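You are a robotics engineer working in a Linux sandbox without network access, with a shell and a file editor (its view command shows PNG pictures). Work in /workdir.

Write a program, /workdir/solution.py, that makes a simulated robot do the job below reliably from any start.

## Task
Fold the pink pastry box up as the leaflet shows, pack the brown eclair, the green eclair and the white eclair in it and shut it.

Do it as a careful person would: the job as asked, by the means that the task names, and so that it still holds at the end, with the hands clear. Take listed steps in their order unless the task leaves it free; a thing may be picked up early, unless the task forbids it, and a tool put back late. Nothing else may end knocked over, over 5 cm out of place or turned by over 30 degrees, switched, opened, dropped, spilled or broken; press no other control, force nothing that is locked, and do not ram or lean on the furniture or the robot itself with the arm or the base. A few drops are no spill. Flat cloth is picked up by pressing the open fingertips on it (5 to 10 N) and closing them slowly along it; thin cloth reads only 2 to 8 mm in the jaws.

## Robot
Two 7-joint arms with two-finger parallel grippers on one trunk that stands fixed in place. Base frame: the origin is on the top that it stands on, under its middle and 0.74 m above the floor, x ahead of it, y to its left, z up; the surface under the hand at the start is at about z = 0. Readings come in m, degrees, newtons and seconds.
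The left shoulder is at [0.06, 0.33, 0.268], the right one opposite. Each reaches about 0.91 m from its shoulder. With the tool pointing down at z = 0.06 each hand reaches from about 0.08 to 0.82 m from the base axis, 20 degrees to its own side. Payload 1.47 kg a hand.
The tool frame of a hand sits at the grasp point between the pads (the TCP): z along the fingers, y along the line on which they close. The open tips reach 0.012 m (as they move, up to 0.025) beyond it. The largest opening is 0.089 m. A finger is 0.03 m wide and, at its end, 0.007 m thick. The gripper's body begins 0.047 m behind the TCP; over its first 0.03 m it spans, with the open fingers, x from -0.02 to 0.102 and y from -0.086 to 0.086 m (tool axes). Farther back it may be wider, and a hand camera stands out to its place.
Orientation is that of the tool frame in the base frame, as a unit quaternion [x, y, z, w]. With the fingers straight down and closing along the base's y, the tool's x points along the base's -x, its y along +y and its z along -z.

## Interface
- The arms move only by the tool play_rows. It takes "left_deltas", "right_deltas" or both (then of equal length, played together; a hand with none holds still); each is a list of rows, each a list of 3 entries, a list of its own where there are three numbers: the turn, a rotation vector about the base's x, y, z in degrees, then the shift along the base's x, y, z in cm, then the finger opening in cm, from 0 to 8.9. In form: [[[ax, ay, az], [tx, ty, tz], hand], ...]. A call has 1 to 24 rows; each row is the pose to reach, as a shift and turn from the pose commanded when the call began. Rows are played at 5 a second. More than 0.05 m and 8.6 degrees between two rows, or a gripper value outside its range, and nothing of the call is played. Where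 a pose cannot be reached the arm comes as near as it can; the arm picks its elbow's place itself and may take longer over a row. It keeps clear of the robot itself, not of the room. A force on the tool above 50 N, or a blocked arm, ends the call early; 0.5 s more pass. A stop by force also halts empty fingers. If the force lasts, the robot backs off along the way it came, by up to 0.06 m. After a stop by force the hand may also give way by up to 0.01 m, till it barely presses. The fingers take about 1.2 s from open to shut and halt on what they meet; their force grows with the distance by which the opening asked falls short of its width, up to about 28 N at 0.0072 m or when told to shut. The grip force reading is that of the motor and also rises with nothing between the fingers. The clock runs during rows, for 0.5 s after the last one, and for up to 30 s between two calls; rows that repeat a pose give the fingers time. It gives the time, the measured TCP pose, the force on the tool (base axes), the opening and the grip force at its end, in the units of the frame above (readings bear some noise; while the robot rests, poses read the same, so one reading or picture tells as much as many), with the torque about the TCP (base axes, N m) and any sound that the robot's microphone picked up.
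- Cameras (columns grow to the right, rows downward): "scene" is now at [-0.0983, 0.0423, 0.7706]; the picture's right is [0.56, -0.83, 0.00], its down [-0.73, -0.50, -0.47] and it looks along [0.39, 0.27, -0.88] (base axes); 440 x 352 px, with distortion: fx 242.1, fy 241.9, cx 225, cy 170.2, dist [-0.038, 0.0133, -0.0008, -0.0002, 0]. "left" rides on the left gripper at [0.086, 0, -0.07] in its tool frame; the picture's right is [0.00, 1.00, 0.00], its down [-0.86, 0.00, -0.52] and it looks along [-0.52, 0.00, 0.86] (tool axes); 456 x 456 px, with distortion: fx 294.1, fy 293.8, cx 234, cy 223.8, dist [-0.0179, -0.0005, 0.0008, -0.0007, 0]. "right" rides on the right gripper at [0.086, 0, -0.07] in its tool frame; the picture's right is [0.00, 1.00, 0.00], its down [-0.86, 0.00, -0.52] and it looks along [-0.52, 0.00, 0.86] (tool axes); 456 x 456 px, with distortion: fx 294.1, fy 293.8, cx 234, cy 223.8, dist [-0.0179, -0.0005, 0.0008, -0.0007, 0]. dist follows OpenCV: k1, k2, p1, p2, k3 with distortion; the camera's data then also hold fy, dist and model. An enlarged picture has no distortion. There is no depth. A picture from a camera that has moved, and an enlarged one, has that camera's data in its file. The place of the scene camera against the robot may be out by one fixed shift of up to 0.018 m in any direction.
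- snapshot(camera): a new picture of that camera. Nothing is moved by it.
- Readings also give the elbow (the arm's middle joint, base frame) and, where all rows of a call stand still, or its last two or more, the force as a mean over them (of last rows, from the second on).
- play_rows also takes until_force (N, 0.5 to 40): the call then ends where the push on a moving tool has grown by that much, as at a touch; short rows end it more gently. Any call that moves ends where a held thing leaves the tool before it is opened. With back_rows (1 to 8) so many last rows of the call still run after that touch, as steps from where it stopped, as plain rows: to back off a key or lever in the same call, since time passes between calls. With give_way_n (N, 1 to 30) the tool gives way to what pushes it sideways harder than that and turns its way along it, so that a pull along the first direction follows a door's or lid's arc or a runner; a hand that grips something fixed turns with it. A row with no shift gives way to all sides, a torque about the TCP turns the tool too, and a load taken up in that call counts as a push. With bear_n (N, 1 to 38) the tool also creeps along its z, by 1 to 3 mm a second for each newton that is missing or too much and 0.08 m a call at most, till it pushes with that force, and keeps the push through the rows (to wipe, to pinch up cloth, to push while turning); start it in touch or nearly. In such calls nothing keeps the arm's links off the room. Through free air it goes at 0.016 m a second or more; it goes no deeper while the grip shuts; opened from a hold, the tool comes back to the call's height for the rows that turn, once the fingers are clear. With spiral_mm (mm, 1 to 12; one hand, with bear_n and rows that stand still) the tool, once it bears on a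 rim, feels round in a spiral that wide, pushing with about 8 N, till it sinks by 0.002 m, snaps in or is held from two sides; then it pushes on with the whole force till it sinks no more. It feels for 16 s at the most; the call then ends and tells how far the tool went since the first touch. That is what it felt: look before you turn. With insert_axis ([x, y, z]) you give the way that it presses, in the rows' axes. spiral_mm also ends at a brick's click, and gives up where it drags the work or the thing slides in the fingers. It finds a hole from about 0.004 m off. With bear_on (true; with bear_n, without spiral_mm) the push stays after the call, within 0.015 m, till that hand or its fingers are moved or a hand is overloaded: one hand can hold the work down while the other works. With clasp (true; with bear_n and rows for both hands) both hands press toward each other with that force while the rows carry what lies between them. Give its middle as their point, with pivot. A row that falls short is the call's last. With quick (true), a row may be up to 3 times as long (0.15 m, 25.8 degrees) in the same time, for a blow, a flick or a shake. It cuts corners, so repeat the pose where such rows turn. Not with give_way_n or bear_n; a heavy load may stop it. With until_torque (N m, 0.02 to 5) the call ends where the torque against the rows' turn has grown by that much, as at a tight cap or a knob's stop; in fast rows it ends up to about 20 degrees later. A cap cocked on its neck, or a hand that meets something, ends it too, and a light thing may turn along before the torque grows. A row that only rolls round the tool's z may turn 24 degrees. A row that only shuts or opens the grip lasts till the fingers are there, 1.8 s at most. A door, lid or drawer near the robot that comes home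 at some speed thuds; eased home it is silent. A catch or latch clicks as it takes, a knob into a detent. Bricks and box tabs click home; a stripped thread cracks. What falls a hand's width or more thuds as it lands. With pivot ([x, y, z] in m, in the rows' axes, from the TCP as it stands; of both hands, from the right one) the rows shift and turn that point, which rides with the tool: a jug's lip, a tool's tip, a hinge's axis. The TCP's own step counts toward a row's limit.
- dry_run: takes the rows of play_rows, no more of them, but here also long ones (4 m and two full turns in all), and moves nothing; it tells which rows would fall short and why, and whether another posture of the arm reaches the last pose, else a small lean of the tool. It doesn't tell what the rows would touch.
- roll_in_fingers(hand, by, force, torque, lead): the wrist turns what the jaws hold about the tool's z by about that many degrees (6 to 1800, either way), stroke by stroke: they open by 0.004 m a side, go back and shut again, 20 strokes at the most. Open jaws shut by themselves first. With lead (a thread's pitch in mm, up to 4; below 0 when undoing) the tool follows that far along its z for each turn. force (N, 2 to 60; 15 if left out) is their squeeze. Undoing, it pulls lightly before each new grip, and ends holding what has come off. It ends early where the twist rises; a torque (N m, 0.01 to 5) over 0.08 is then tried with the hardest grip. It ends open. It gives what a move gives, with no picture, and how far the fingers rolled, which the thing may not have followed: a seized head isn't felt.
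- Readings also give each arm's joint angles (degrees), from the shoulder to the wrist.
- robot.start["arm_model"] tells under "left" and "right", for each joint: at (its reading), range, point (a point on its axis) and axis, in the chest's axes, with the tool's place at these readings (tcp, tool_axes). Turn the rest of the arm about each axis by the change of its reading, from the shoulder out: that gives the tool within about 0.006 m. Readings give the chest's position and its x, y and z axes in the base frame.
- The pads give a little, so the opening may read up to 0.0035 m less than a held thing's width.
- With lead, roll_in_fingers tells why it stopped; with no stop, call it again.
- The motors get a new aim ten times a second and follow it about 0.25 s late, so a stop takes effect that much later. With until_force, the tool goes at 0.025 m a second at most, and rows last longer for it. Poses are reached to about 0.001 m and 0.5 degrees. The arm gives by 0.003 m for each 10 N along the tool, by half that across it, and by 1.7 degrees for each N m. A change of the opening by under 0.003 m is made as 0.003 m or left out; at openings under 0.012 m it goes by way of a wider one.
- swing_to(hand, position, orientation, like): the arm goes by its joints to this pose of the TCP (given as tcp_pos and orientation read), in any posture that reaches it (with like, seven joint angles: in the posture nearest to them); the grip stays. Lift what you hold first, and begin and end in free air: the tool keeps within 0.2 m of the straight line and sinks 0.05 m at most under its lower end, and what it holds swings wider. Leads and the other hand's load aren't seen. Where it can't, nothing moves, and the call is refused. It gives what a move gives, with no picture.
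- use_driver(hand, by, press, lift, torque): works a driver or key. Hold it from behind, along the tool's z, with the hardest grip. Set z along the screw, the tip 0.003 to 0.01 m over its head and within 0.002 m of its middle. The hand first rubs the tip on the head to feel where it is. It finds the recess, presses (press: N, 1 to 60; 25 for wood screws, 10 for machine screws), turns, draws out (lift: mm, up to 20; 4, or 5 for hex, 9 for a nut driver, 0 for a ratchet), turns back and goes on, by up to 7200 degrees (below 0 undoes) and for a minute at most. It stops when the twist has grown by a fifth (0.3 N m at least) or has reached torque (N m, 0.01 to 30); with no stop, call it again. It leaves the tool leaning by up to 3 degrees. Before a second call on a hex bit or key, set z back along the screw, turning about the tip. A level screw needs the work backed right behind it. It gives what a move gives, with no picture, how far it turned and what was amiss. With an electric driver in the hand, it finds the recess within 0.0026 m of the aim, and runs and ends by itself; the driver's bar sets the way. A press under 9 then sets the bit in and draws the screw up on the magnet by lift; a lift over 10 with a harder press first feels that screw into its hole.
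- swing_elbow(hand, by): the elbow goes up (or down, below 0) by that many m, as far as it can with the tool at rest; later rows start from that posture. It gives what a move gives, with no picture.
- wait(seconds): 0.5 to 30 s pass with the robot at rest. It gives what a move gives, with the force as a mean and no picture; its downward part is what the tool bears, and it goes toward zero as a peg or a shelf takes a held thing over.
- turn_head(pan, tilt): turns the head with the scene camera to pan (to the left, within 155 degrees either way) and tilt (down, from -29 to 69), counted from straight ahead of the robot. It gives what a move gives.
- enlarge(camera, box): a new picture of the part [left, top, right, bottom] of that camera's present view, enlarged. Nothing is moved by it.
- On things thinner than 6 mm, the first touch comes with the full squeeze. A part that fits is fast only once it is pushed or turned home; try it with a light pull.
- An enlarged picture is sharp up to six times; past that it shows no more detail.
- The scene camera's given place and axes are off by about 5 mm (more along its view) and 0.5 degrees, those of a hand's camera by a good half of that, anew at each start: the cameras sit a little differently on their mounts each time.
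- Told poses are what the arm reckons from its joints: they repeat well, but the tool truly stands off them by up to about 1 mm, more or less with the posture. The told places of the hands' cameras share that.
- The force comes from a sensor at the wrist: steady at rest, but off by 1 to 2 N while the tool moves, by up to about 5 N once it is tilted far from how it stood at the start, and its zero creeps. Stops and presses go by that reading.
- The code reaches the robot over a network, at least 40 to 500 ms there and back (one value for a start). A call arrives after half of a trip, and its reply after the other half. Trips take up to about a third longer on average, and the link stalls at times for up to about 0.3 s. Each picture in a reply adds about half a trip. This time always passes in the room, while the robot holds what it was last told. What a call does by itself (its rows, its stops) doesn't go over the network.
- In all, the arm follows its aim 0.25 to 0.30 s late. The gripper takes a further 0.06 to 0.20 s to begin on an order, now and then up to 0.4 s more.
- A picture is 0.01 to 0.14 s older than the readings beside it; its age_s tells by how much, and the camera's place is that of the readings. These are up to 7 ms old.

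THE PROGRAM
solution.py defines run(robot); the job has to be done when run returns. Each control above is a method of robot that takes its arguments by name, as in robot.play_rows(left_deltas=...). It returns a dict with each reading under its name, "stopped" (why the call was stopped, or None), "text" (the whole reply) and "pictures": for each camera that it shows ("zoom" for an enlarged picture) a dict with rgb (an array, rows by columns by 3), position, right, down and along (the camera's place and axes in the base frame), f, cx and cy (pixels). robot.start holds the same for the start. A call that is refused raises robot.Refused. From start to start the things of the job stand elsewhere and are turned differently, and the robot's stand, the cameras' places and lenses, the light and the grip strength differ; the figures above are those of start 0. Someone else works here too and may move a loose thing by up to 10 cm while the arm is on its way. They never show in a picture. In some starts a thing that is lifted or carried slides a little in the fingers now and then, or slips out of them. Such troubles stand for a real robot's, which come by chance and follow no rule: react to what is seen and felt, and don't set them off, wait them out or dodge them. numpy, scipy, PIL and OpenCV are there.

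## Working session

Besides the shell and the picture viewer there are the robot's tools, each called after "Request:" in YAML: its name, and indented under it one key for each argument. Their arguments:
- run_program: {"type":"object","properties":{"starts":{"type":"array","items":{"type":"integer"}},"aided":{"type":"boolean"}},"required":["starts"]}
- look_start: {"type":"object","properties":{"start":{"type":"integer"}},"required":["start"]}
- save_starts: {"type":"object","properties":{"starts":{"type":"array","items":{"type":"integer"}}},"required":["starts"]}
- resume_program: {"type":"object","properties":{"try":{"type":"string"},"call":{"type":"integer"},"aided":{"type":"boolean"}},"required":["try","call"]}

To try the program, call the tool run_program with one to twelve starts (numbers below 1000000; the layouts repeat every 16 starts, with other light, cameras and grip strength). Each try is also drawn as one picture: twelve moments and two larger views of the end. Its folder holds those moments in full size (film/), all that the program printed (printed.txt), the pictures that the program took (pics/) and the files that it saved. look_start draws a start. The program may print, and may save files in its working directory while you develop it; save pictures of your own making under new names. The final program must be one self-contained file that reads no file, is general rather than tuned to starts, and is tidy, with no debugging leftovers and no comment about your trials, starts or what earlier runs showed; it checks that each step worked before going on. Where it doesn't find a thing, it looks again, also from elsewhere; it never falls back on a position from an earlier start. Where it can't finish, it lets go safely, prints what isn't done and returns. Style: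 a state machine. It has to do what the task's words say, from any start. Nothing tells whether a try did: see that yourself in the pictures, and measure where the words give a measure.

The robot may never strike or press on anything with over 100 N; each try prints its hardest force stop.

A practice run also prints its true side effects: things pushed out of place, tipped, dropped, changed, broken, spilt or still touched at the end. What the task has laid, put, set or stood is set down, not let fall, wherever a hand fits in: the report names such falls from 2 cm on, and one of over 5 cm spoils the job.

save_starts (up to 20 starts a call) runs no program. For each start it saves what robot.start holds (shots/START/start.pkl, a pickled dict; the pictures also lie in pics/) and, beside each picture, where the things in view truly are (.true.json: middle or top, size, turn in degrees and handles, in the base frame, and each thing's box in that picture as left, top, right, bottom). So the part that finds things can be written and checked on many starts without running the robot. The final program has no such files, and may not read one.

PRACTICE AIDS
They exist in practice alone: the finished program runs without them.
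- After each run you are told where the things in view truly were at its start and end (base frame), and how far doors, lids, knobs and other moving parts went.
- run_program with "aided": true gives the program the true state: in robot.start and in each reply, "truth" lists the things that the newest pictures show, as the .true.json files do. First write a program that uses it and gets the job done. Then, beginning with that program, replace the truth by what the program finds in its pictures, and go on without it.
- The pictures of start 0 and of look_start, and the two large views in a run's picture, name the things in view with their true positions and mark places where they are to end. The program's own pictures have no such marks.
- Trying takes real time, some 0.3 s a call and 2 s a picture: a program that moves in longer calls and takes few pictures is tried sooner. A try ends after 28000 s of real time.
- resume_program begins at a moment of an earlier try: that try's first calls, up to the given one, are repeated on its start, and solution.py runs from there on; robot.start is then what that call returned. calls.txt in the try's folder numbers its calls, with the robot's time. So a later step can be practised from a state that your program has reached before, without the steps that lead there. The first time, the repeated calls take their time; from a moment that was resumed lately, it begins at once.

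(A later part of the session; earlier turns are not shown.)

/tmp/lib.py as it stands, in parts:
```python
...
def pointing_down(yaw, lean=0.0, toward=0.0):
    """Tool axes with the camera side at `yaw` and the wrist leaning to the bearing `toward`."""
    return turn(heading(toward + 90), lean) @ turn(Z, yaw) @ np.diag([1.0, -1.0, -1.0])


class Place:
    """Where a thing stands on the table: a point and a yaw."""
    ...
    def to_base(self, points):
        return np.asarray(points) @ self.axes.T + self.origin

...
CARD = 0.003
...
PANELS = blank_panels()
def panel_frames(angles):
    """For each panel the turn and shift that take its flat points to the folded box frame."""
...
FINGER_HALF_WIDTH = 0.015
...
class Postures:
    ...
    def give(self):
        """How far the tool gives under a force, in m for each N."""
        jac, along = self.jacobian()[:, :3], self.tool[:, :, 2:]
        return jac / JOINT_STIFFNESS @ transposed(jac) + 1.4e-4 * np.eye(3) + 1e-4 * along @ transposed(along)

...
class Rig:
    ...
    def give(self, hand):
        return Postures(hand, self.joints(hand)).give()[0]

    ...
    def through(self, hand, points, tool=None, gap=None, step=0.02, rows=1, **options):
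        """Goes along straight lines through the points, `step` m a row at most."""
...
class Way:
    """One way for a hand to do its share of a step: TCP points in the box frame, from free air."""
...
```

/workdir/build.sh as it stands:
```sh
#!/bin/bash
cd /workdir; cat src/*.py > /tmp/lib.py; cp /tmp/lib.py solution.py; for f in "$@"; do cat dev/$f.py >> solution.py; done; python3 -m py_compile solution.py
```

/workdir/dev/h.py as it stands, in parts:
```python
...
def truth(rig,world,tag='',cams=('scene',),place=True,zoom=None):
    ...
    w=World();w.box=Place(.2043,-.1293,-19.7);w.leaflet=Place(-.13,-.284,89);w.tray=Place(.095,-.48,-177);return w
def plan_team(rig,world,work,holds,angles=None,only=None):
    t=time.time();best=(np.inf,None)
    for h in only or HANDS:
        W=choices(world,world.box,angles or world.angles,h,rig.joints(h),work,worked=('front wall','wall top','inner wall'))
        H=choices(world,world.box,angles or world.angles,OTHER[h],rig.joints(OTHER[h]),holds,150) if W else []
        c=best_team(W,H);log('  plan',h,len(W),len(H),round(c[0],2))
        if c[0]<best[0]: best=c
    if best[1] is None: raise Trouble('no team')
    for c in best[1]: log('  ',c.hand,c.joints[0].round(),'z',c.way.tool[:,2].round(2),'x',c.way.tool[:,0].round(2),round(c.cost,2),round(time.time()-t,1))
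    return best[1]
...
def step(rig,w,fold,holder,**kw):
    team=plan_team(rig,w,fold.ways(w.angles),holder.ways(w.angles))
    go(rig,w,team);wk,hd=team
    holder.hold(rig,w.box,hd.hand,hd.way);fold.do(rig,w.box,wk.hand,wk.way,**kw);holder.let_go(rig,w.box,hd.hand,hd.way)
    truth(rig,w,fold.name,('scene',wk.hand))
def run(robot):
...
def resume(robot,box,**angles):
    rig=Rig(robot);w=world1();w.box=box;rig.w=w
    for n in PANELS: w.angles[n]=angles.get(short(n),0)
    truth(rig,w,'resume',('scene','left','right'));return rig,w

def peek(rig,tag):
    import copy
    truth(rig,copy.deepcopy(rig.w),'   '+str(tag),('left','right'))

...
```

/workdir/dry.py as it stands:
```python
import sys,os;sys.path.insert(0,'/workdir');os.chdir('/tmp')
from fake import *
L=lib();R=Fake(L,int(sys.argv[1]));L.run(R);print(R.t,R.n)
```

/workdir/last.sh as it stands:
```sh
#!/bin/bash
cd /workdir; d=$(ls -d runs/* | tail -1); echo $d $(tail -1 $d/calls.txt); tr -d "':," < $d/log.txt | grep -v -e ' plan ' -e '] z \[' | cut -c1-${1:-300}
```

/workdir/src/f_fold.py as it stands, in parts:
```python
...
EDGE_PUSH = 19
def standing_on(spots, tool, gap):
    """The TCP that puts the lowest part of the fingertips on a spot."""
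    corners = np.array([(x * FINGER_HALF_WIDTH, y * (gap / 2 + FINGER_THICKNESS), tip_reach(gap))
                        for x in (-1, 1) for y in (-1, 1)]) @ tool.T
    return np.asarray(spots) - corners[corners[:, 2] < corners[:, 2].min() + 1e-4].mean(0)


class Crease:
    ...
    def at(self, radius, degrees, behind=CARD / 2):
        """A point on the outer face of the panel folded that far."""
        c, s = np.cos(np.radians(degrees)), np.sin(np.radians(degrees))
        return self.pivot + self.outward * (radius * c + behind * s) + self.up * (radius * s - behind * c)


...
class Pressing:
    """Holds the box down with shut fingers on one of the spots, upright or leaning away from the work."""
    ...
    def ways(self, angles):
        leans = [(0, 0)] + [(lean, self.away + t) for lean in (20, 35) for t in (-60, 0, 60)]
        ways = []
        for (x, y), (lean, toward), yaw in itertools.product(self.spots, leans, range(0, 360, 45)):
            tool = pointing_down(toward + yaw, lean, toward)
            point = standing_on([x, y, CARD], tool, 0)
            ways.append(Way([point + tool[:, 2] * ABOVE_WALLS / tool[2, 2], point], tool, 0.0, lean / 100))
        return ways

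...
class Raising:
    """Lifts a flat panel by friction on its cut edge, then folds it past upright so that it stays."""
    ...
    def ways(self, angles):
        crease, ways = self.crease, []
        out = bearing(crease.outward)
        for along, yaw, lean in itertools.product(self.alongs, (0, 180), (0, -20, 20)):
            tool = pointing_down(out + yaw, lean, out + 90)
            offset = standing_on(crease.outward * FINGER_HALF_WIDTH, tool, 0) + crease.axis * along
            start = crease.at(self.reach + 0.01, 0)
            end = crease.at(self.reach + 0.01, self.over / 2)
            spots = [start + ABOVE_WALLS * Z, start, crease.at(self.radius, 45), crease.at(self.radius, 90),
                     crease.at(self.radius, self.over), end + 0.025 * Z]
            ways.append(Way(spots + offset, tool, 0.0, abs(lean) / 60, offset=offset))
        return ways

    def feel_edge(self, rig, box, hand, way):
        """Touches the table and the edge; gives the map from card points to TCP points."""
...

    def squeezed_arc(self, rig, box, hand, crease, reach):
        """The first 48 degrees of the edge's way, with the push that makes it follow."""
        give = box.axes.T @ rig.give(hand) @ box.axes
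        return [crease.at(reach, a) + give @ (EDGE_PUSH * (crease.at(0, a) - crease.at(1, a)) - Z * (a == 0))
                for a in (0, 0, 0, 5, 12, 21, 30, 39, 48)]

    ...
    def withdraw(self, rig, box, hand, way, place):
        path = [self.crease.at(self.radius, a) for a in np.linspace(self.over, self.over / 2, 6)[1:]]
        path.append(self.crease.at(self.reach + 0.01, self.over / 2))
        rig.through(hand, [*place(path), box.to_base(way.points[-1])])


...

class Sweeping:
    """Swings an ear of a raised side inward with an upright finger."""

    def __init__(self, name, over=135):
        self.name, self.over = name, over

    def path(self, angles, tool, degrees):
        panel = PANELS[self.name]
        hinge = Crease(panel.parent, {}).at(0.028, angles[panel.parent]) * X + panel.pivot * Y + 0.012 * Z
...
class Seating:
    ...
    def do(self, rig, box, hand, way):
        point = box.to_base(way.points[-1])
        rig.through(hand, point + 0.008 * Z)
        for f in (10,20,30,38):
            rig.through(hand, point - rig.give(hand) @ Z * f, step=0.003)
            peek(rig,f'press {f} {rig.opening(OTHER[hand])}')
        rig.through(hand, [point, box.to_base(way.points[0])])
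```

Request:
resume_program:
  try: "037_start1"
  call: 118
  aided: true

```text
start 1: the program ran to its end; ended at 275 s after 42 calls; force stops 0; side effects: none; picture: runs/040_start1/film.png
truly, at the start (base frame, m): pink pastry box middle [0.204, -0.129, 0.002], turned -20.0 degrees; eclair middle [0.161, -0.476, 0.017], turned -180.0 degrees; pink pastry box inside top [0.205, -0.128, 0.003], turned -20.0 degrees; eclair middle [0.095, -0.48, 0.017], turned -177.0 degrees; eclair middle [0.029, -0.484, 0.017], turned -174.0 degrees; pink pastry box right back ear middle [0.332, -0.075, 0.002], turned to 0.0 degrees (shut 90.0, open 0.0); pink pastry box right lid wing middle [0.354, 0.016, 0.002], turned to 0.0 degrees (shut 90.0, open 0.0); pink pastry box right side middle [0.301, -0.164, 0.002], turned to -0.0 degrees (shut 90.0, open 0.0); pink pastry box lid middle [0.267, 0.044, 0.002], turned to 0.0 degrees (shut 90.0, open 0.0); pink pastry box back wall middle [0.236, -0.04, 0.002], turned to -0.0 degrees (shut 90.0, open 0.0); pink pastry box lid flap middle [0.296, 0.124, 0.002], turned to 0.0 degrees (shut 90.0, open 0.0); pink pastry box right front ear middle [0.268, -0.253, 0.002], turned to -0.0 degrees (shut 90.0, open 0.0); eclair tray middle [0.095, -0.48, 0.005], turned -177.0 degrees; pink pastry box left lid wing middle [0.182, 0.078, 0.002], turned to 0.0 degrees (shut 90.0, open 0.0); pink pastry box front wall middle [0.172, -0.219, 0.002], turned to -0.0 degrees (shut 90.0, open 0.0); pink pastry box left back ear middle [0.14, -0.006, 0.002], turned to 0.0 degrees (shut 90.0, open 0.0)
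truly, at the end (base frame, m): pink pastry box middle [0.271, -0.019, 0.002], turned 1.0 degrees; pink pastry box inside top [0.271, -0.017, 0.003], turned 1.0 degrees; eclair middle [0.029, -0.484, 0.017], turned -174.0 degrees; pink pastry box wall top middle [0.272, -0.085, 0.053], turned to 86.2 degrees (shut 90.0, open 0.0); pink pastry box left front ear middle [0.225, -0.086, 0.027], turned to 89.6 degrees (shut 90.0, open 0.0); pink pastry box inner wall middle [0.272, -0.081, 0.028], turned to 93.0 degrees (shut 90.0, open 0.0); pink pastry box front wall middle [0.272, -0.088, 0.027], turned to 89.5 degrees (shut 90.0, open 0.0); pink pastry box right front ear middle [0.32, -0.083, 0.027], turned to 89.6 degrees (shut 90.0, open 0.0); pink pastry box right side middle [0.348, -0.017, 0.027], turned to 89.1 degrees (shut 90.0, open 0.0); pink pastry box left side middle [0.194, -0.021, 0.027], turned to 89.1 degrees (shut 90.0, open 0.0); pink pastry box right back ear middle [0.318, 0.055, 0.027], turned to 76.0 degrees (shut 90.0, open 0.0); pink pastry box left back ear middle [0.219, 0.055, 0.027], turned to 70.8 degrees (shut 90.0, open 0.0); pink pastry box back wall middle [0.268, 0.076, 0.002], turned to -0.0 degrees (shut 90.0, open 0.0); pink pastry box lid middle [0.266, 0.166, 0.002], turned to 0.0 degrees (shut 90.0, open 0.0); pink pastry box right lid wing middle [0.357, 0.171, 0.002], turned to 0.0 degrees (shut 90.0, open 0.0); pink pastry box left lid wing middle [0.175, 0.166, 0.002], turned to 0.0 degrees (shut 90.0, open 0.0)
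truly, parts that move: pink pastry box right back ear turns from 90 (shut) to 0 (open) degrees: 0 at the start, 0 to 78.1 on the way, 76 at the end; pink pastry box right lid wing turns from 90 (shut) to 0 (open) degrees: 0 at the start, 0 to 0 on the way, 0 at the end; pink pastry box right side turns from 90 (shut) to 0 (open) degrees: -0 at the start, -0 to 90.4 on the way, 89.1 at the end; pink pastry box lid turns from 90 (shut) to 0 (open) degrees: 0 at the start, -0.2 to 0 on the way, 0 at the end; pink pastry box back wall turns from 90 (shut) to 0 (open) degrees: -0 at the start, -0.8 to 1.6 on the way, -0 at the end; pink pastry box lid flap turns from 90 (shut) to 0 (open) degrees: 0 at the start, 0 to 0 on the way, 0 at the end; pink pastry box right front ear turns from 90 (shut) to 0 (open) degrees: -0 at the start, -0 to 90 on the way, 89.6 at the end; pink pastry box left lid wing turns from 90 (shut) to 0 (open) degrees: 0 at the start, 0 to 0 on the way, 0 at the end
```

```bash
cd /workdir && ./last.sh
```

```text
runs/040_start1 160 274.6 s snapshot
resume t 221.6 270 -18 1.4 {fw 51 wt 1 iw 24 ls 68 lfe 76 lbe 72 rs 68 rfe 75 rbe 77} FL 1 0 0 FR 0 0 0
   squared t 237.0 270 -18 1.4 {fw 46 ls 90 lfe 86 rs 89 rfe 86} FL 0 0 3 FR 0 0 0
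   pinched 0.0133 t 251.1 270 -18 1.5 {fw 91 wt 43 iw 127 lfe 90 rs 90 rfe 90} FL -1 0 2 FR -1 3 11
   press 10 0.0091 t 262.7 271 -18 1.5 tilt 1 {wt 61 iw 119 ls 90 lbe 71 rbe 76} FL 2 1 16 FR 0 0 4
   press 20 0.0091 t 264.5 271 -18 1.4 tilt 1 {wt 69 iw 111 ls 88 rs 88} FL 2 1 23 FR 0 0 1
  NOTE heard  click click
   press 30 0.0095 t 266.3 271 -19 1.4 tilt 1 {wt 81 iw 100} FL 1 1 31 FR 1 0 0
   press 38 0.0095 t 268.1 271 -19 1.4 tilt 1 {wt 86 iw 94} FL 1 3 37 FR 0 0 0
   open t 271.8 271 -19 1.4 {fw 90 iw 93} FL 2 0 1 FR 0 0 0
rolled t 273.8 271 -19 1.4 {} FL 2 0 2 FR 0 0 0
```

```bash
cd /workdir
python3 - <<'E'
s=open('src/f_fold.py').read()
a=s.index("        for f in (10,20,30,38):");b=s.index("        rig.through(hand, [point, box.to_base(way.points[0])])")
s=s[:a]+"        rig.through(hand, [point - rig.give(hand) @ Z * 36] * 2, step=0.003)\n"+s[b:]
s=s.replace("def squeezed_arc(self, rig, box, hand, crease, reach):","def squeezed_arc(self, rig, box, hand, crease, reach, push=EDGE_PUSH):").replace("give @ (EDGE_PUSH * (","give @ (push * (")
s=s.replace('''class Sweeping:''','''def lid_point(back, lid, radius=0.1275):
    """A point on the middle line of the lid's outer face."""
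    axes, shift = panel_frames({"back wall": back, "lid": lid})["lid"]
    return axes @ (PANELS["lid"].pivot + radius * Y - CARD / 2 * Z) + shift


class RaisingBack(Raising):
    """Raises the back wall by the far end of the lid."""

    def __init__(self):
        super().__init__("back wall", 105, (0,))
        self.reach, self.radius = 0.18, 0.165

    def do(self, rig, box, hand, way):
        place = self.feel_edge(rig, box, hand, way)
        rig.through(hand, place(self.squeezed_arc(rig, box, hand, self.crease, self.reach - 0.001, 10)), step=0.012)
        peek(rig,'48')
        rig.through(hand, place([self.crease.at(self.radius, a) for a in (*np.linspace(57, self.over, 8), self.over)]))
        peek(rig,'over')
        self.withdraw(rig, box, hand, way, place)


class Shutting:
    """Pushes the lid over from behind and presses it home."""

    name = "lid"
    # angles of the back wall and the lid, and where on the lid the finger bears
    STAGES = [(30, 0, 0.145), (35, 0, 0.115), (60, 3, 0.115), (85, 8, 0.115), (90, 25, 0.11), (90, 45, 0.105),
              (87, 60, 0.105), (85, 70, 0.105), (85, 78, 0.105), (88, 84, 0.11), (90, 90, 0.115), (90, 92, 0.115)]

    def ways(self, angles):
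        ways = []
        for yaw in (90, 270):
            tool = pointing_down(yaw)
            path = standing_on(np.array([lid_point(*stage) for stage in self.STAGES]) + FINGER_HALF_WIDTH * Y, tool, 0)
            ways.append(Way([path[0] + 0.08 * Z, *path[[0, 3, 6, -1]], path[-1] + 0.04 * Z], tool, 0.0, path=path))
        return ways

    def do(self, rig, box, hand, way):
        for k,p in enumerate(way.path):
            rig.through(hand, box.to_base(p), step=0.012)
            if k>3: peek(rig,k)
        rig.through(hand, box.to_base(way.points[-1]), step=0.008)


class Sweeping:''')
s=s.replace("np.linspace(self.over, self.over / 2, 6)[1:]]\n        path.append(self.crease.at(self.reach + 0.01, self.over / 2))","np.linspace(self.over, self.over * 0.47, 6)[1:]]\n        path.append(self.crease.at(self.reach + 0.01, self.over * 0.47))").replace("crease.at(self.reach + 0.01, self.over / 2)","crease.at(self.reach + 0.01, self.over * 0.47)")
open('src/f_fold.py','w').write(s)
s=open('dev/h.py').read()
s=s.replace("def plan_team(rig,world,work,holds,angles=None,only=None):","def plan_team(rig,world,work,holds,worked,angles=None,only=None):").replace("work,worked=('front wall','wall top','inner wall'))","work,worked=worked)").replace("holder.ways(w.angles))\n    go","holder.ways(w.angles),[n for n in PANELS if 'lid' in n] if fold.name in('lid','back wall') else ('front wall','wall top','inner wall'))\n    go")
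s=s.replace("    truth(rig,w,fold.name,('scene',wk.hand))","    if hasattr(fold,'over'): w.angles[fold.name]=fold.over*.585-7\n    truth(rig,w,fold.name,('scene',wk.hand))")
open('dev/h.py','w').write(s)
E
cat > dev/t3.py <<'E'
def main(robot):
    rig,w=resume(robot,Place(.271,-.019,1.4),rs=89,ls=89,lfe=90,rfe=90,lbe=75,rbe=75,fw=90,iw=90,wt=90)
    step(rig,w,Raising('left lid wing',172,(.0145,),5),Pressing([(.03,.17),(.03,.22)],0,34))
    step(rig,w,Raising('right lid wing',172,(-.0145,),5),Pressing([(-.02,.17),(-.02,.22)],180,34))
    step(rig,w,Raising('lid flap',172,(0,),5),Pressing([(0,.14),(0,.16)],-90,34))
    step(rig,w,RaisingBack(),Pressing([(0,-.02),(0,0)],-90,30))
    step(rig,w,Shutting(),Pressing([(0,-.066,.055)],-90,20))
E
python3 - <<'E'
s=open('/workdir/src/f_fold.py').read()
s=s.replace("for (x, y), (lean, toward), yaw in itertools.product(self.spots","for spot, (lean, toward), yaw in itertools.product(self.spots").replace("point = standing_on([x, y, CARD], tool, 0)","point = standing_on([*spot, CARD][:3], tool, 0)")
open('/workdir/src/f_fold.py','w').write(s)
E
./build.sh h t3 && python3 dry.py 1; grep -e TROU -e 'z \[' /tmp/log.txt
```

```text
137.50119940673125 89
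   right [ 42.  23.  43. 117. -21.  48. -84.] z [ 0.  0. -1.] x [-1.  0.  0.] 0.75 1.1
   left [ 34.  14. -13. 123.  16.  77. -76.] z [-0.57  0.   -0.82] x [-0. -1.  0.] 0.58 1.1
   right [46. 37. 13. 88. -9. 56. 60.] z [ 0.  0. -1.] x [1. 0. 0.] 0.51 1.3
   left [  -9.  -34.   84.  147.    8.   61. -148.] z [ 0.29  0.5  -0.82] x [-0.87  0.5  -0.  ] 0.87 1.3
   right [ 42.  65.  52.  55. -27.  81. -12.] z [-0.34  0.   -0.94] x [0. 1. 0.] 1.23 1.4
   left [  40.  -17.   40.  157.  -29.   52. -140.] z [ 0.5   0.29 -0.82] x [-0.5   0.87  0.  ] 0.71 1.4
   left [ -64.  -29.   67.  151. -142.  -47. -116.] z [ 0.  0. -1.] x [0. 1. 0.] 1.1 1.3
   right [-54.  35.  96. 143. -21.  49. -92.] z [-0.3   0.17 -0.94] x [-0.81  0.47  0.34] 0.73 1.3
TROUBLE no team ['main:1015']
```

```bash
cd /workdir && python3 - <<'E'
s=open('/workdir/src/f_fold.py').read()
s=s.replace("(90, 45, 0.105),\n              (87, 60, 0.105), (85, 70, 0.105), (85, 78, 0.105), (88, 84, 0.11), (90, 90, 0.115), (90, 92, 0.115)]","(90, 45, 0.1),\n              (87, 60, 0.09), (84, 73, 0.085), (84, 82, 0.085), (88, 85, 0.085), (90, 90, 0.087), (90, 93, 0.089)]")
open('/workdir/src/f_fold.py','w').write(s)
E
./build.sh h t3 && python3 dry.py 1; grep -e TROU -e 'z \[' /tmp/log.txt | tail -2
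```

```text
137.50119940673125 89
   right [-54.  35.  96. 143. -21.  49. -92.] z [-0.3   0.17 -0.94] x [-0.81  0.47  0.34] 0.73 1.2
TROUBLE no team ['main:1015']
```

```bash
cd /workdir && ls && wc -l src/* dev/*
```

```text
__pycache__
build.sh
dev
dry.py
fake.py
last.sh
lay.py
mk.sh
mont.py
pics
runs
shots
solution.py
src
start0
topdown.py
util.py
view
  145 src/a_geometry.py
  141 src/b_arm.py
   96 src/c_rig.py
  219 src/d_plan.py
  293 src/f_fold.py
   53 dev/base0.py
   19 dev/e1.py
   28 dev/e2.py
   40 dev/e3.py
   26 dev/e4.py
   38 dev/e5.py
   43 dev/e6.py
  114 dev/h.py
   66 dev/kin0.py
   27 dev/t1.py
   13 dev/t2.py
    7 dev/t3.py
   12 dev/t4.py
   11 dev/t5.py
   11 dev/t6.py
 1402 total
```

```bash
cd /workdir && cat src/a_geometry.py src/b_arm.py
```

```text
"""Folds the pastry box as its leaflet shows, packs the three eclairs and shuts the lid."""
import itertools
import re

import cv2
import numpy as np
from scipy import ndimage, optimize
from scipy.spatial.transform import Rotation

HANDS = ("left", "right")
OTHER = {"left": "right", "right": "left"}
X, Y, Z = np.eye(3)


class Trouble(Exception):
    """A step did not go as it should; the state machine decides what follows."""


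# ---------------------------------------------------------------- geometry

def unit(v):
    v = np.asarray(v, float)
    return v / np.linalg.norm(v, axis=-1, keepdims=True)


def length(v):
    return np.sqrt(np.einsum("...i,...i", v, v))


def turn(axis, degrees):
    return Rotation.from_rotvec(unit(axis) * np.radians(degrees)).as_matrix()


def heading(degrees):
    return turn(Z, degrees)[:, 0]


def bearing(v):
    return np.degrees(np.arctan2(v[1], v[0]))


def wrap(degrees, period=360):
    return (degrees + period / 2) % period - period / 2


def transposed(m):
    return np.swapaxes(m, -1, -2)


def apply(m, v):
    return (m @ np.asarray(v)[..., None])[..., 0]


def pointing_down(yaw, lean=0.0, toward=0.0):
    """Tool axes with the camera side at `yaw` and the wrist leaning to the bearing `toward`."""
    return turn(heading(toward + 90), lean) @ turn(Z, yaw) @ np.diag([1.0, -1.0, -1.0])


class Place:
    """Where a thing stands on the table: a point and a yaw."""

    def __init__(self, x, y, yaw):
        self.origin = np.array([x, y, 0.0])
        self.yaw = yaw
        self.axes = turn(Z, yaw)

    def to_base(self, points):
        return np.asarray(points) @ self.axes.T + self.origin

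    def to_local(self, points):
        return (np.asarray(points) - self.origin) @ self.axes

    def moved(self, dx, dy, dyaw=0.0):
        return Place(self.origin[0] + dx, self.origin[1] + dy, self.yaw + dyaw)


def block_distance(points, low, high):
    beyond = np.maximum(np.asarray(low) - points, points - np.asarray(high))
    return length(np.maximum(beyond, 0)) + np.minimum(beyond.max(-1), 0)


# ---------------------------------------------------------------- the box
# Box frame: origin under the middle of the floor, x to the right side, y to the lid.

CARD = 0.003


class Panel:
    """A stiff piece of the blank: its outline when flat and the crease that it hangs on."""

    def __init__(self, parent, crease, outward, outline):
        self.parent = parent
        self.pivot = np.array([crease[0] / 1000, crease[1] / 1000, CARD / 2])
        self.outward = np.array([*outward, 0.0])
        self.axis = np.cross(self.outward, Z)
        self.outline = np.array([[x / 1000, y / 1000, CARD / 2] for x, y in outline])
        if np.cross(self.outline, np.roll(self.outline, -1, 0))[:, 2].sum() < 0:
            self.outline = self.outline[::-1]
        self.low = self.outline.min(0) - Z * CARD / 2
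        self.high = self.outline.max(0) + Z * CARD / 2
        self.depth = ((self.outline - self.pivot) @ self.outward).max()


def blank_panels():
    """The cut of the blank, in mm."""
    def mirrored(half):
        return half + [(-x, y) for x, y in reversed(half)]

    panels = {
        "floor": Panel(None, (0, 0), (0, 1), mirrored([(76.5, -69), (76.5, 69)])),
        "front wall": Panel("floor", (0, -69), (0, -1), mirrored([(78, -69), (78, -121)])),
        "wall top": Panel("front wall", (0, -121), (0, -1), mirrored([(74, -121), (74, -128)])),
        "inner wall": Panel("wall top", (0, -128), (0, -1), mirrored(
            [(73.5, -128), (71, -177), (59, -177), (57, -179.5), (26, -179.5), (24, -177)])),
        "back wall": Panel("floor", (0, 69), (0, 1), mirrored([(76.5, 69), (76.5, 120)])),
        "lid": Panel("back wall", (0, 120), (0, 1), mirrored([(72, 120), (72, 247.5)])),
        "lid flap": Panel("lid", (0, 247.5), (0, 1), mirrored([(66.5, 247.5), (56, 290)])),
    }
    for word, s in (("left", -1), ("right", 1)):
        side = word + " side"
        panels[side] = Panel("floor", (76.5 * s, 0), (s, 0), [
            (x * s, y) for x, y in [(76.5, -66), (127.5, -66), (127.5, 66), (76.5, 66)]])
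        for end, e in (("front", -1), ("back", 1)):
            panels[f"{word} {end} ear"] = Panel(side, (76.5 * s, 66 * e), (0, e), [
                (x * s, y * e) for x, y in
                [(79.5, 66), (125.5, 66), (125.5, 105), (115.5, 125), (79.5, 125)]])
        panels[word + " lid wing"] = Panel("lid", (72 * s, 184), (s, 0), [
            (x * s, y) for x, y in [(72, 126), (80.5, 127.5), (89, 133), (98, 142.5), (106.5, 156),
                                    (114.5, 173), (114.5, 224), (72, 241.5)]])
    return panels


PANELS = blank_panels()


def panel_frames(angles):
    """For each panel the turn and shift that take its flat points to the folded box frame."""
    frames = {None: (np.eye(3), np.zeros(3))}
    for name, panel in PANELS.items():
        axes, shift = frames[panel.parent]
        fold = turn(panel.axis, angles.get(name, 0.0))
        frames[name] = (axes @ fold, shift + axes @ (panel.pivot - fold @ panel.pivot))
    del frames[None]
    return frames


# ---------------------------------------------------------------- the arms

SHOULDER = {"left": np.array([0.06, 0.33, 0.268]), "right": np.array([0.06, -0.33, 0.268])}
JOINT_SIGN = {"left": np.array([-1.0, 1, -1, 1, -1, 1, -1]), "right": np.ones(7)}
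JOINT_LOW = np.array([-175.0, -116, -175, -3, -175, -95, -175])
JOINT_HIGH = np.array([175.0, 118, 175, 181, 175, 178, 175])
UPPER_ARM = np.array([0.0525, 0, 0.293])
FOREARM = np.array([-0.0775, 0, 0.3425])
WRIST_TO_TCP = np.array([-0.076, 0, 0.2468])
JOINT_STIFFNESS = np.array([1500, 1500, 600, 600, 600, 600, 600])
FINGER_HALF_WIDTH = 0.015
FINGER_THICKNESS = 0.0055

# Link number, two end points, radius (mm) and sphere count of the left arm's hull.
ARM_HULL = [
    (0, (0, 0, -245), (0, 0, -120), 52, 4), (1, (0, 5, -75), (0, 25, 0), 52, 3),
    (1, (0, -30, 0), (0, -30, 0), 52, 1), (2, (0, -83, 0), (0, -83, 100), 49, 3),
    (2, (0, -40, 105), (0, 0, 110), 48, 2), (2, (0, 0, 160), (0, 0, 210), 49, 2),
    (3, (25, -10, 250), (52, -20, 293), 49, 2), (3, (52, 28, 293), (52, 28, 293), 46, 1),
    (4, (0, 72, 0), (-77, 72, 80), 44, 3), (4, (-77, 35, 90), (-77, 35, 90), 44, 1),
    (4, (-77, 0, 95), (-77, 0, 220), 44, 4), (5, (0, 45, -85), (0, 55, 0), 39, 3),
    (6, (0, -10, 0), (0, 20, 0), 44, 2), (6, (-38, -3, 0), (-38, -3, 0), 44, 1),
    (6, (-76, 0, -15), (-76, 0, 97), 43, 4),
]
ARM_LINK = np.array([link for link, _, _, _, n in ARM_HULL for _ in range(n)])
ARM_CENTRE = np.vstack([np.linspace(a, b, n) for _, a, b, _, n in ARM_HULL]) / 1000
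HAND_RADIUS = [37, 37, 40, 40, 24, 14, 29, 17, 17, 15, 15, 15, 15]
RADIUS = np.array([r for _, _, _, r, n in ARM_HULL for _ in range(n)] + HAND_RADIUS) / 1000
LINK = np.concatenate([ARM_LINK, np.full(len(HAND_RADIUS), 7)])
MOVING = slice(4, None)
PALM = slice(len(ARM_LINK), -4)
FINGERS = slice(-4, None)


def tip_reach(gap):
    """How far the fingertips stand beyond the TCP; the linkage swings them on an arc."""
    return np.sqrt(0.055 ** 2 - (gap / 2 - 0.009) ** 2) - 0.0299


def hand_centres(gap):
    tip, half = tip_reach(gap), gap / 2
    body = [(0, 0.018, -0.08), (0, -0.018, -0.08), (0, 0.01, -0.115), (0, -0.01, -0.115),
            (0.093, 0, -0.082), (0.06, 0, -0.103), (-0.042, 0, -0.1)]
    jaw = [(0.036 + 0.78 * half, tip - 0.073), (half + 0.005, tip - 0.036), (half + 0.003, tip - 0.012)]
    return np.array(body + [(0, s * y, z) for y, z in jaw for s in (1, -1)])


def about(axis, radians):
    """Stacks of turns about a coordinate axis (1 for y, 2 for z)."""
    i, j = (axis + 1) % 3, (axis + 2) % 3
    m = np.zeros(np.shape(radians) + (3, 3))
    m[..., axis, axis] = 1
    m[..., i, i] = m[..., j, j] = np.cos(radians)
    m[..., j, i] = np.sin(radians)
    m[..., i, j] = -m[..., j, i]
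    return m


class Postures:
    """Forward kinematics of one arm for a stack of joint readings."""

    def __init__(self, hand, joints):
        self.hand = hand
        angles = np.radians(np.atleast_2d(joints)) * JOINT_SIGN[hand] + np.pi * np.eye(7)[6]
        axes = [np.tile(np.eye(3), (len(angles), 1, 1))]
        for i in range(7):
            axes.append(axes[-1] @ about(1 if i % 2 else 2, angles[:, i]))
        shoulder = np.tile(SHOULDER[hand], (len(angles), 1))
        self.elbow = shoulder + axes[3] @ UPPER_ARM
        wrist = self.elbow + axes[4] @ FOREARM
        self.tcp = wrist + axes[6] @ WRIST_TO_TCP
        self.tool = axes[7]
        self.axes = np.stack(axes, 1)
        self.origins = np.stack([shoulder] * 4 + [self.elbow, wrist, wrist, self.tcp], 1)

    def jacobian(self):
        spin = np.stack([self.axes[:, i + 1, :, 1 if i % 2 else 2] for i in range(7)], 1)
        spin = spin * JOINT_SIGN[self.hand][:, None]
        return transposed(np.concatenate([np.cross(spin, self.tcp[:, None] - self.origins[:, 1:]), spin], 2))

    def give(self):
        """How far the tool gives under a force, in m for each N."""
        jac, along = self.jacobian()[:, :3], self.tool[:, :, 2:]
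        return jac / JOINT_STIFFNESS @ transposed(jac) + 1.4e-4 * np.eye(3) + 1e-4 * along @ transposed(along)

    def spheres(self, gap):
        mirror = [1, 1 if self.hand == "left" else -1, 1]
        local = np.vstack([ARM_CENTRE * mirror, hand_centres(gap)])
        parts = [local[LINK == i] @ transposed(self.axes[:, i]) + self.origins[:, i, None] for i in range(8)]
        return np.concatenate(parts, 1)


def joint_margin(joints):
    return np.minimum(joints - JOINT_LOW, JOINT_HIGH - joints).min(-1)


def solve_postures(hand, points, tools, step=8):
    """All postures, by steps of the last joint, for a stack of poses; also the pose of each."""
    t7 = np.radians(np.arange(-164.0, 165, step))
    wrist_axes = np.reshape(tools, (-1, 1, 3, 3)) @ about(2, -t7 - np.pi)
    span = np.reshape(points, (-1, 1, 3)) - wrist_axes @ WRIST_TO_TCP - SHOULDER[hand]
    a, b = length(UPPER_ARM), length(FOREARM)
    bend = np.arctan2(UPPER_ARM[0], UPPER_ARM[2]) - np.arctan2(FOREARM[0], FOREARM[2])
    found = []
    with np.errstate(invalid="ignore"):
        t4 = np.arccos((length(span) ** 2 - a * a - b * b) / (2 * a * b)) + bend
        u = about(1, -t4) @ UPPER_ARM + FOREARM
        v = apply(transposed(wrist_axes), span)
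        roll = np.arcsin(-v[..., 1] / u[..., 0])
        for t5, s in itertools.product((roll, np.pi - roll), (1, -1)):
            t6 = np.arctan2(u[..., 0] * np.cos(t5), u[..., 2]) - np.arctan2(v[..., 0], v[..., 2])
            m = wrist_axes @ about(1, -t6) @ about(2, -t5) @ about(1, -t4)
            found.append(np.stack([np.arctan2(s * m[..., 1, 2], s * m[..., 0, 2]), s * np.arccos(m[..., 2, 2]),
                                   np.arctan2(s * m[..., 2, 1], -s * m[..., 2, 0]), t4, t5, t6, t7 + 0 * t4], -1))
        joints = wrap(np.degrees(np.concatenate(found, 1)) * JOINT_SIGN[hand])
        good = joint_margin(joints) > 8
    return joints[good], np.nonzero(good)[0]


def follow(hand, joints, points, tools):
    """The postures that the controller takes for nearby poses: the least joint motion."""
    for _ in range(8):
        arm = Postures(hand, joints)
        twist = np.cross(transposed(arm.tool), transposed(tools)).sum(-2) / 2
        miss = np.concatenate([points - arm.tcp, twist], 1)
        size = length(miss * [1, 1, 1, 0.2, 0.2, 0.2])
        miss *= 0.035 / np.maximum(size, 0.035)[:, None]
        jac = arm.jacobian()
        pull = np.linalg.solve(jac @ transposed(jac) + 1e-5 * np.eye(6), miss[..., None])
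        joints = joints + np.degrees(transposed(jac) @ pull)[..., 0]
        if size.max() < 0.003:
            break
    return joints, size < 0.003


def hull_gap(a, radius_a, b, radius_b):
    """The least distance between two (stacks of) sets of spheres."""
    squared = length(a)[..., :, None] ** 2 + length(b)[..., None, :] ** 2 - 2 * a @ transposed(b)
    return (np.sqrt(np.maximum(squared, 0)) - radius_a[:, None] - radius_b).min((-1, -2))
```

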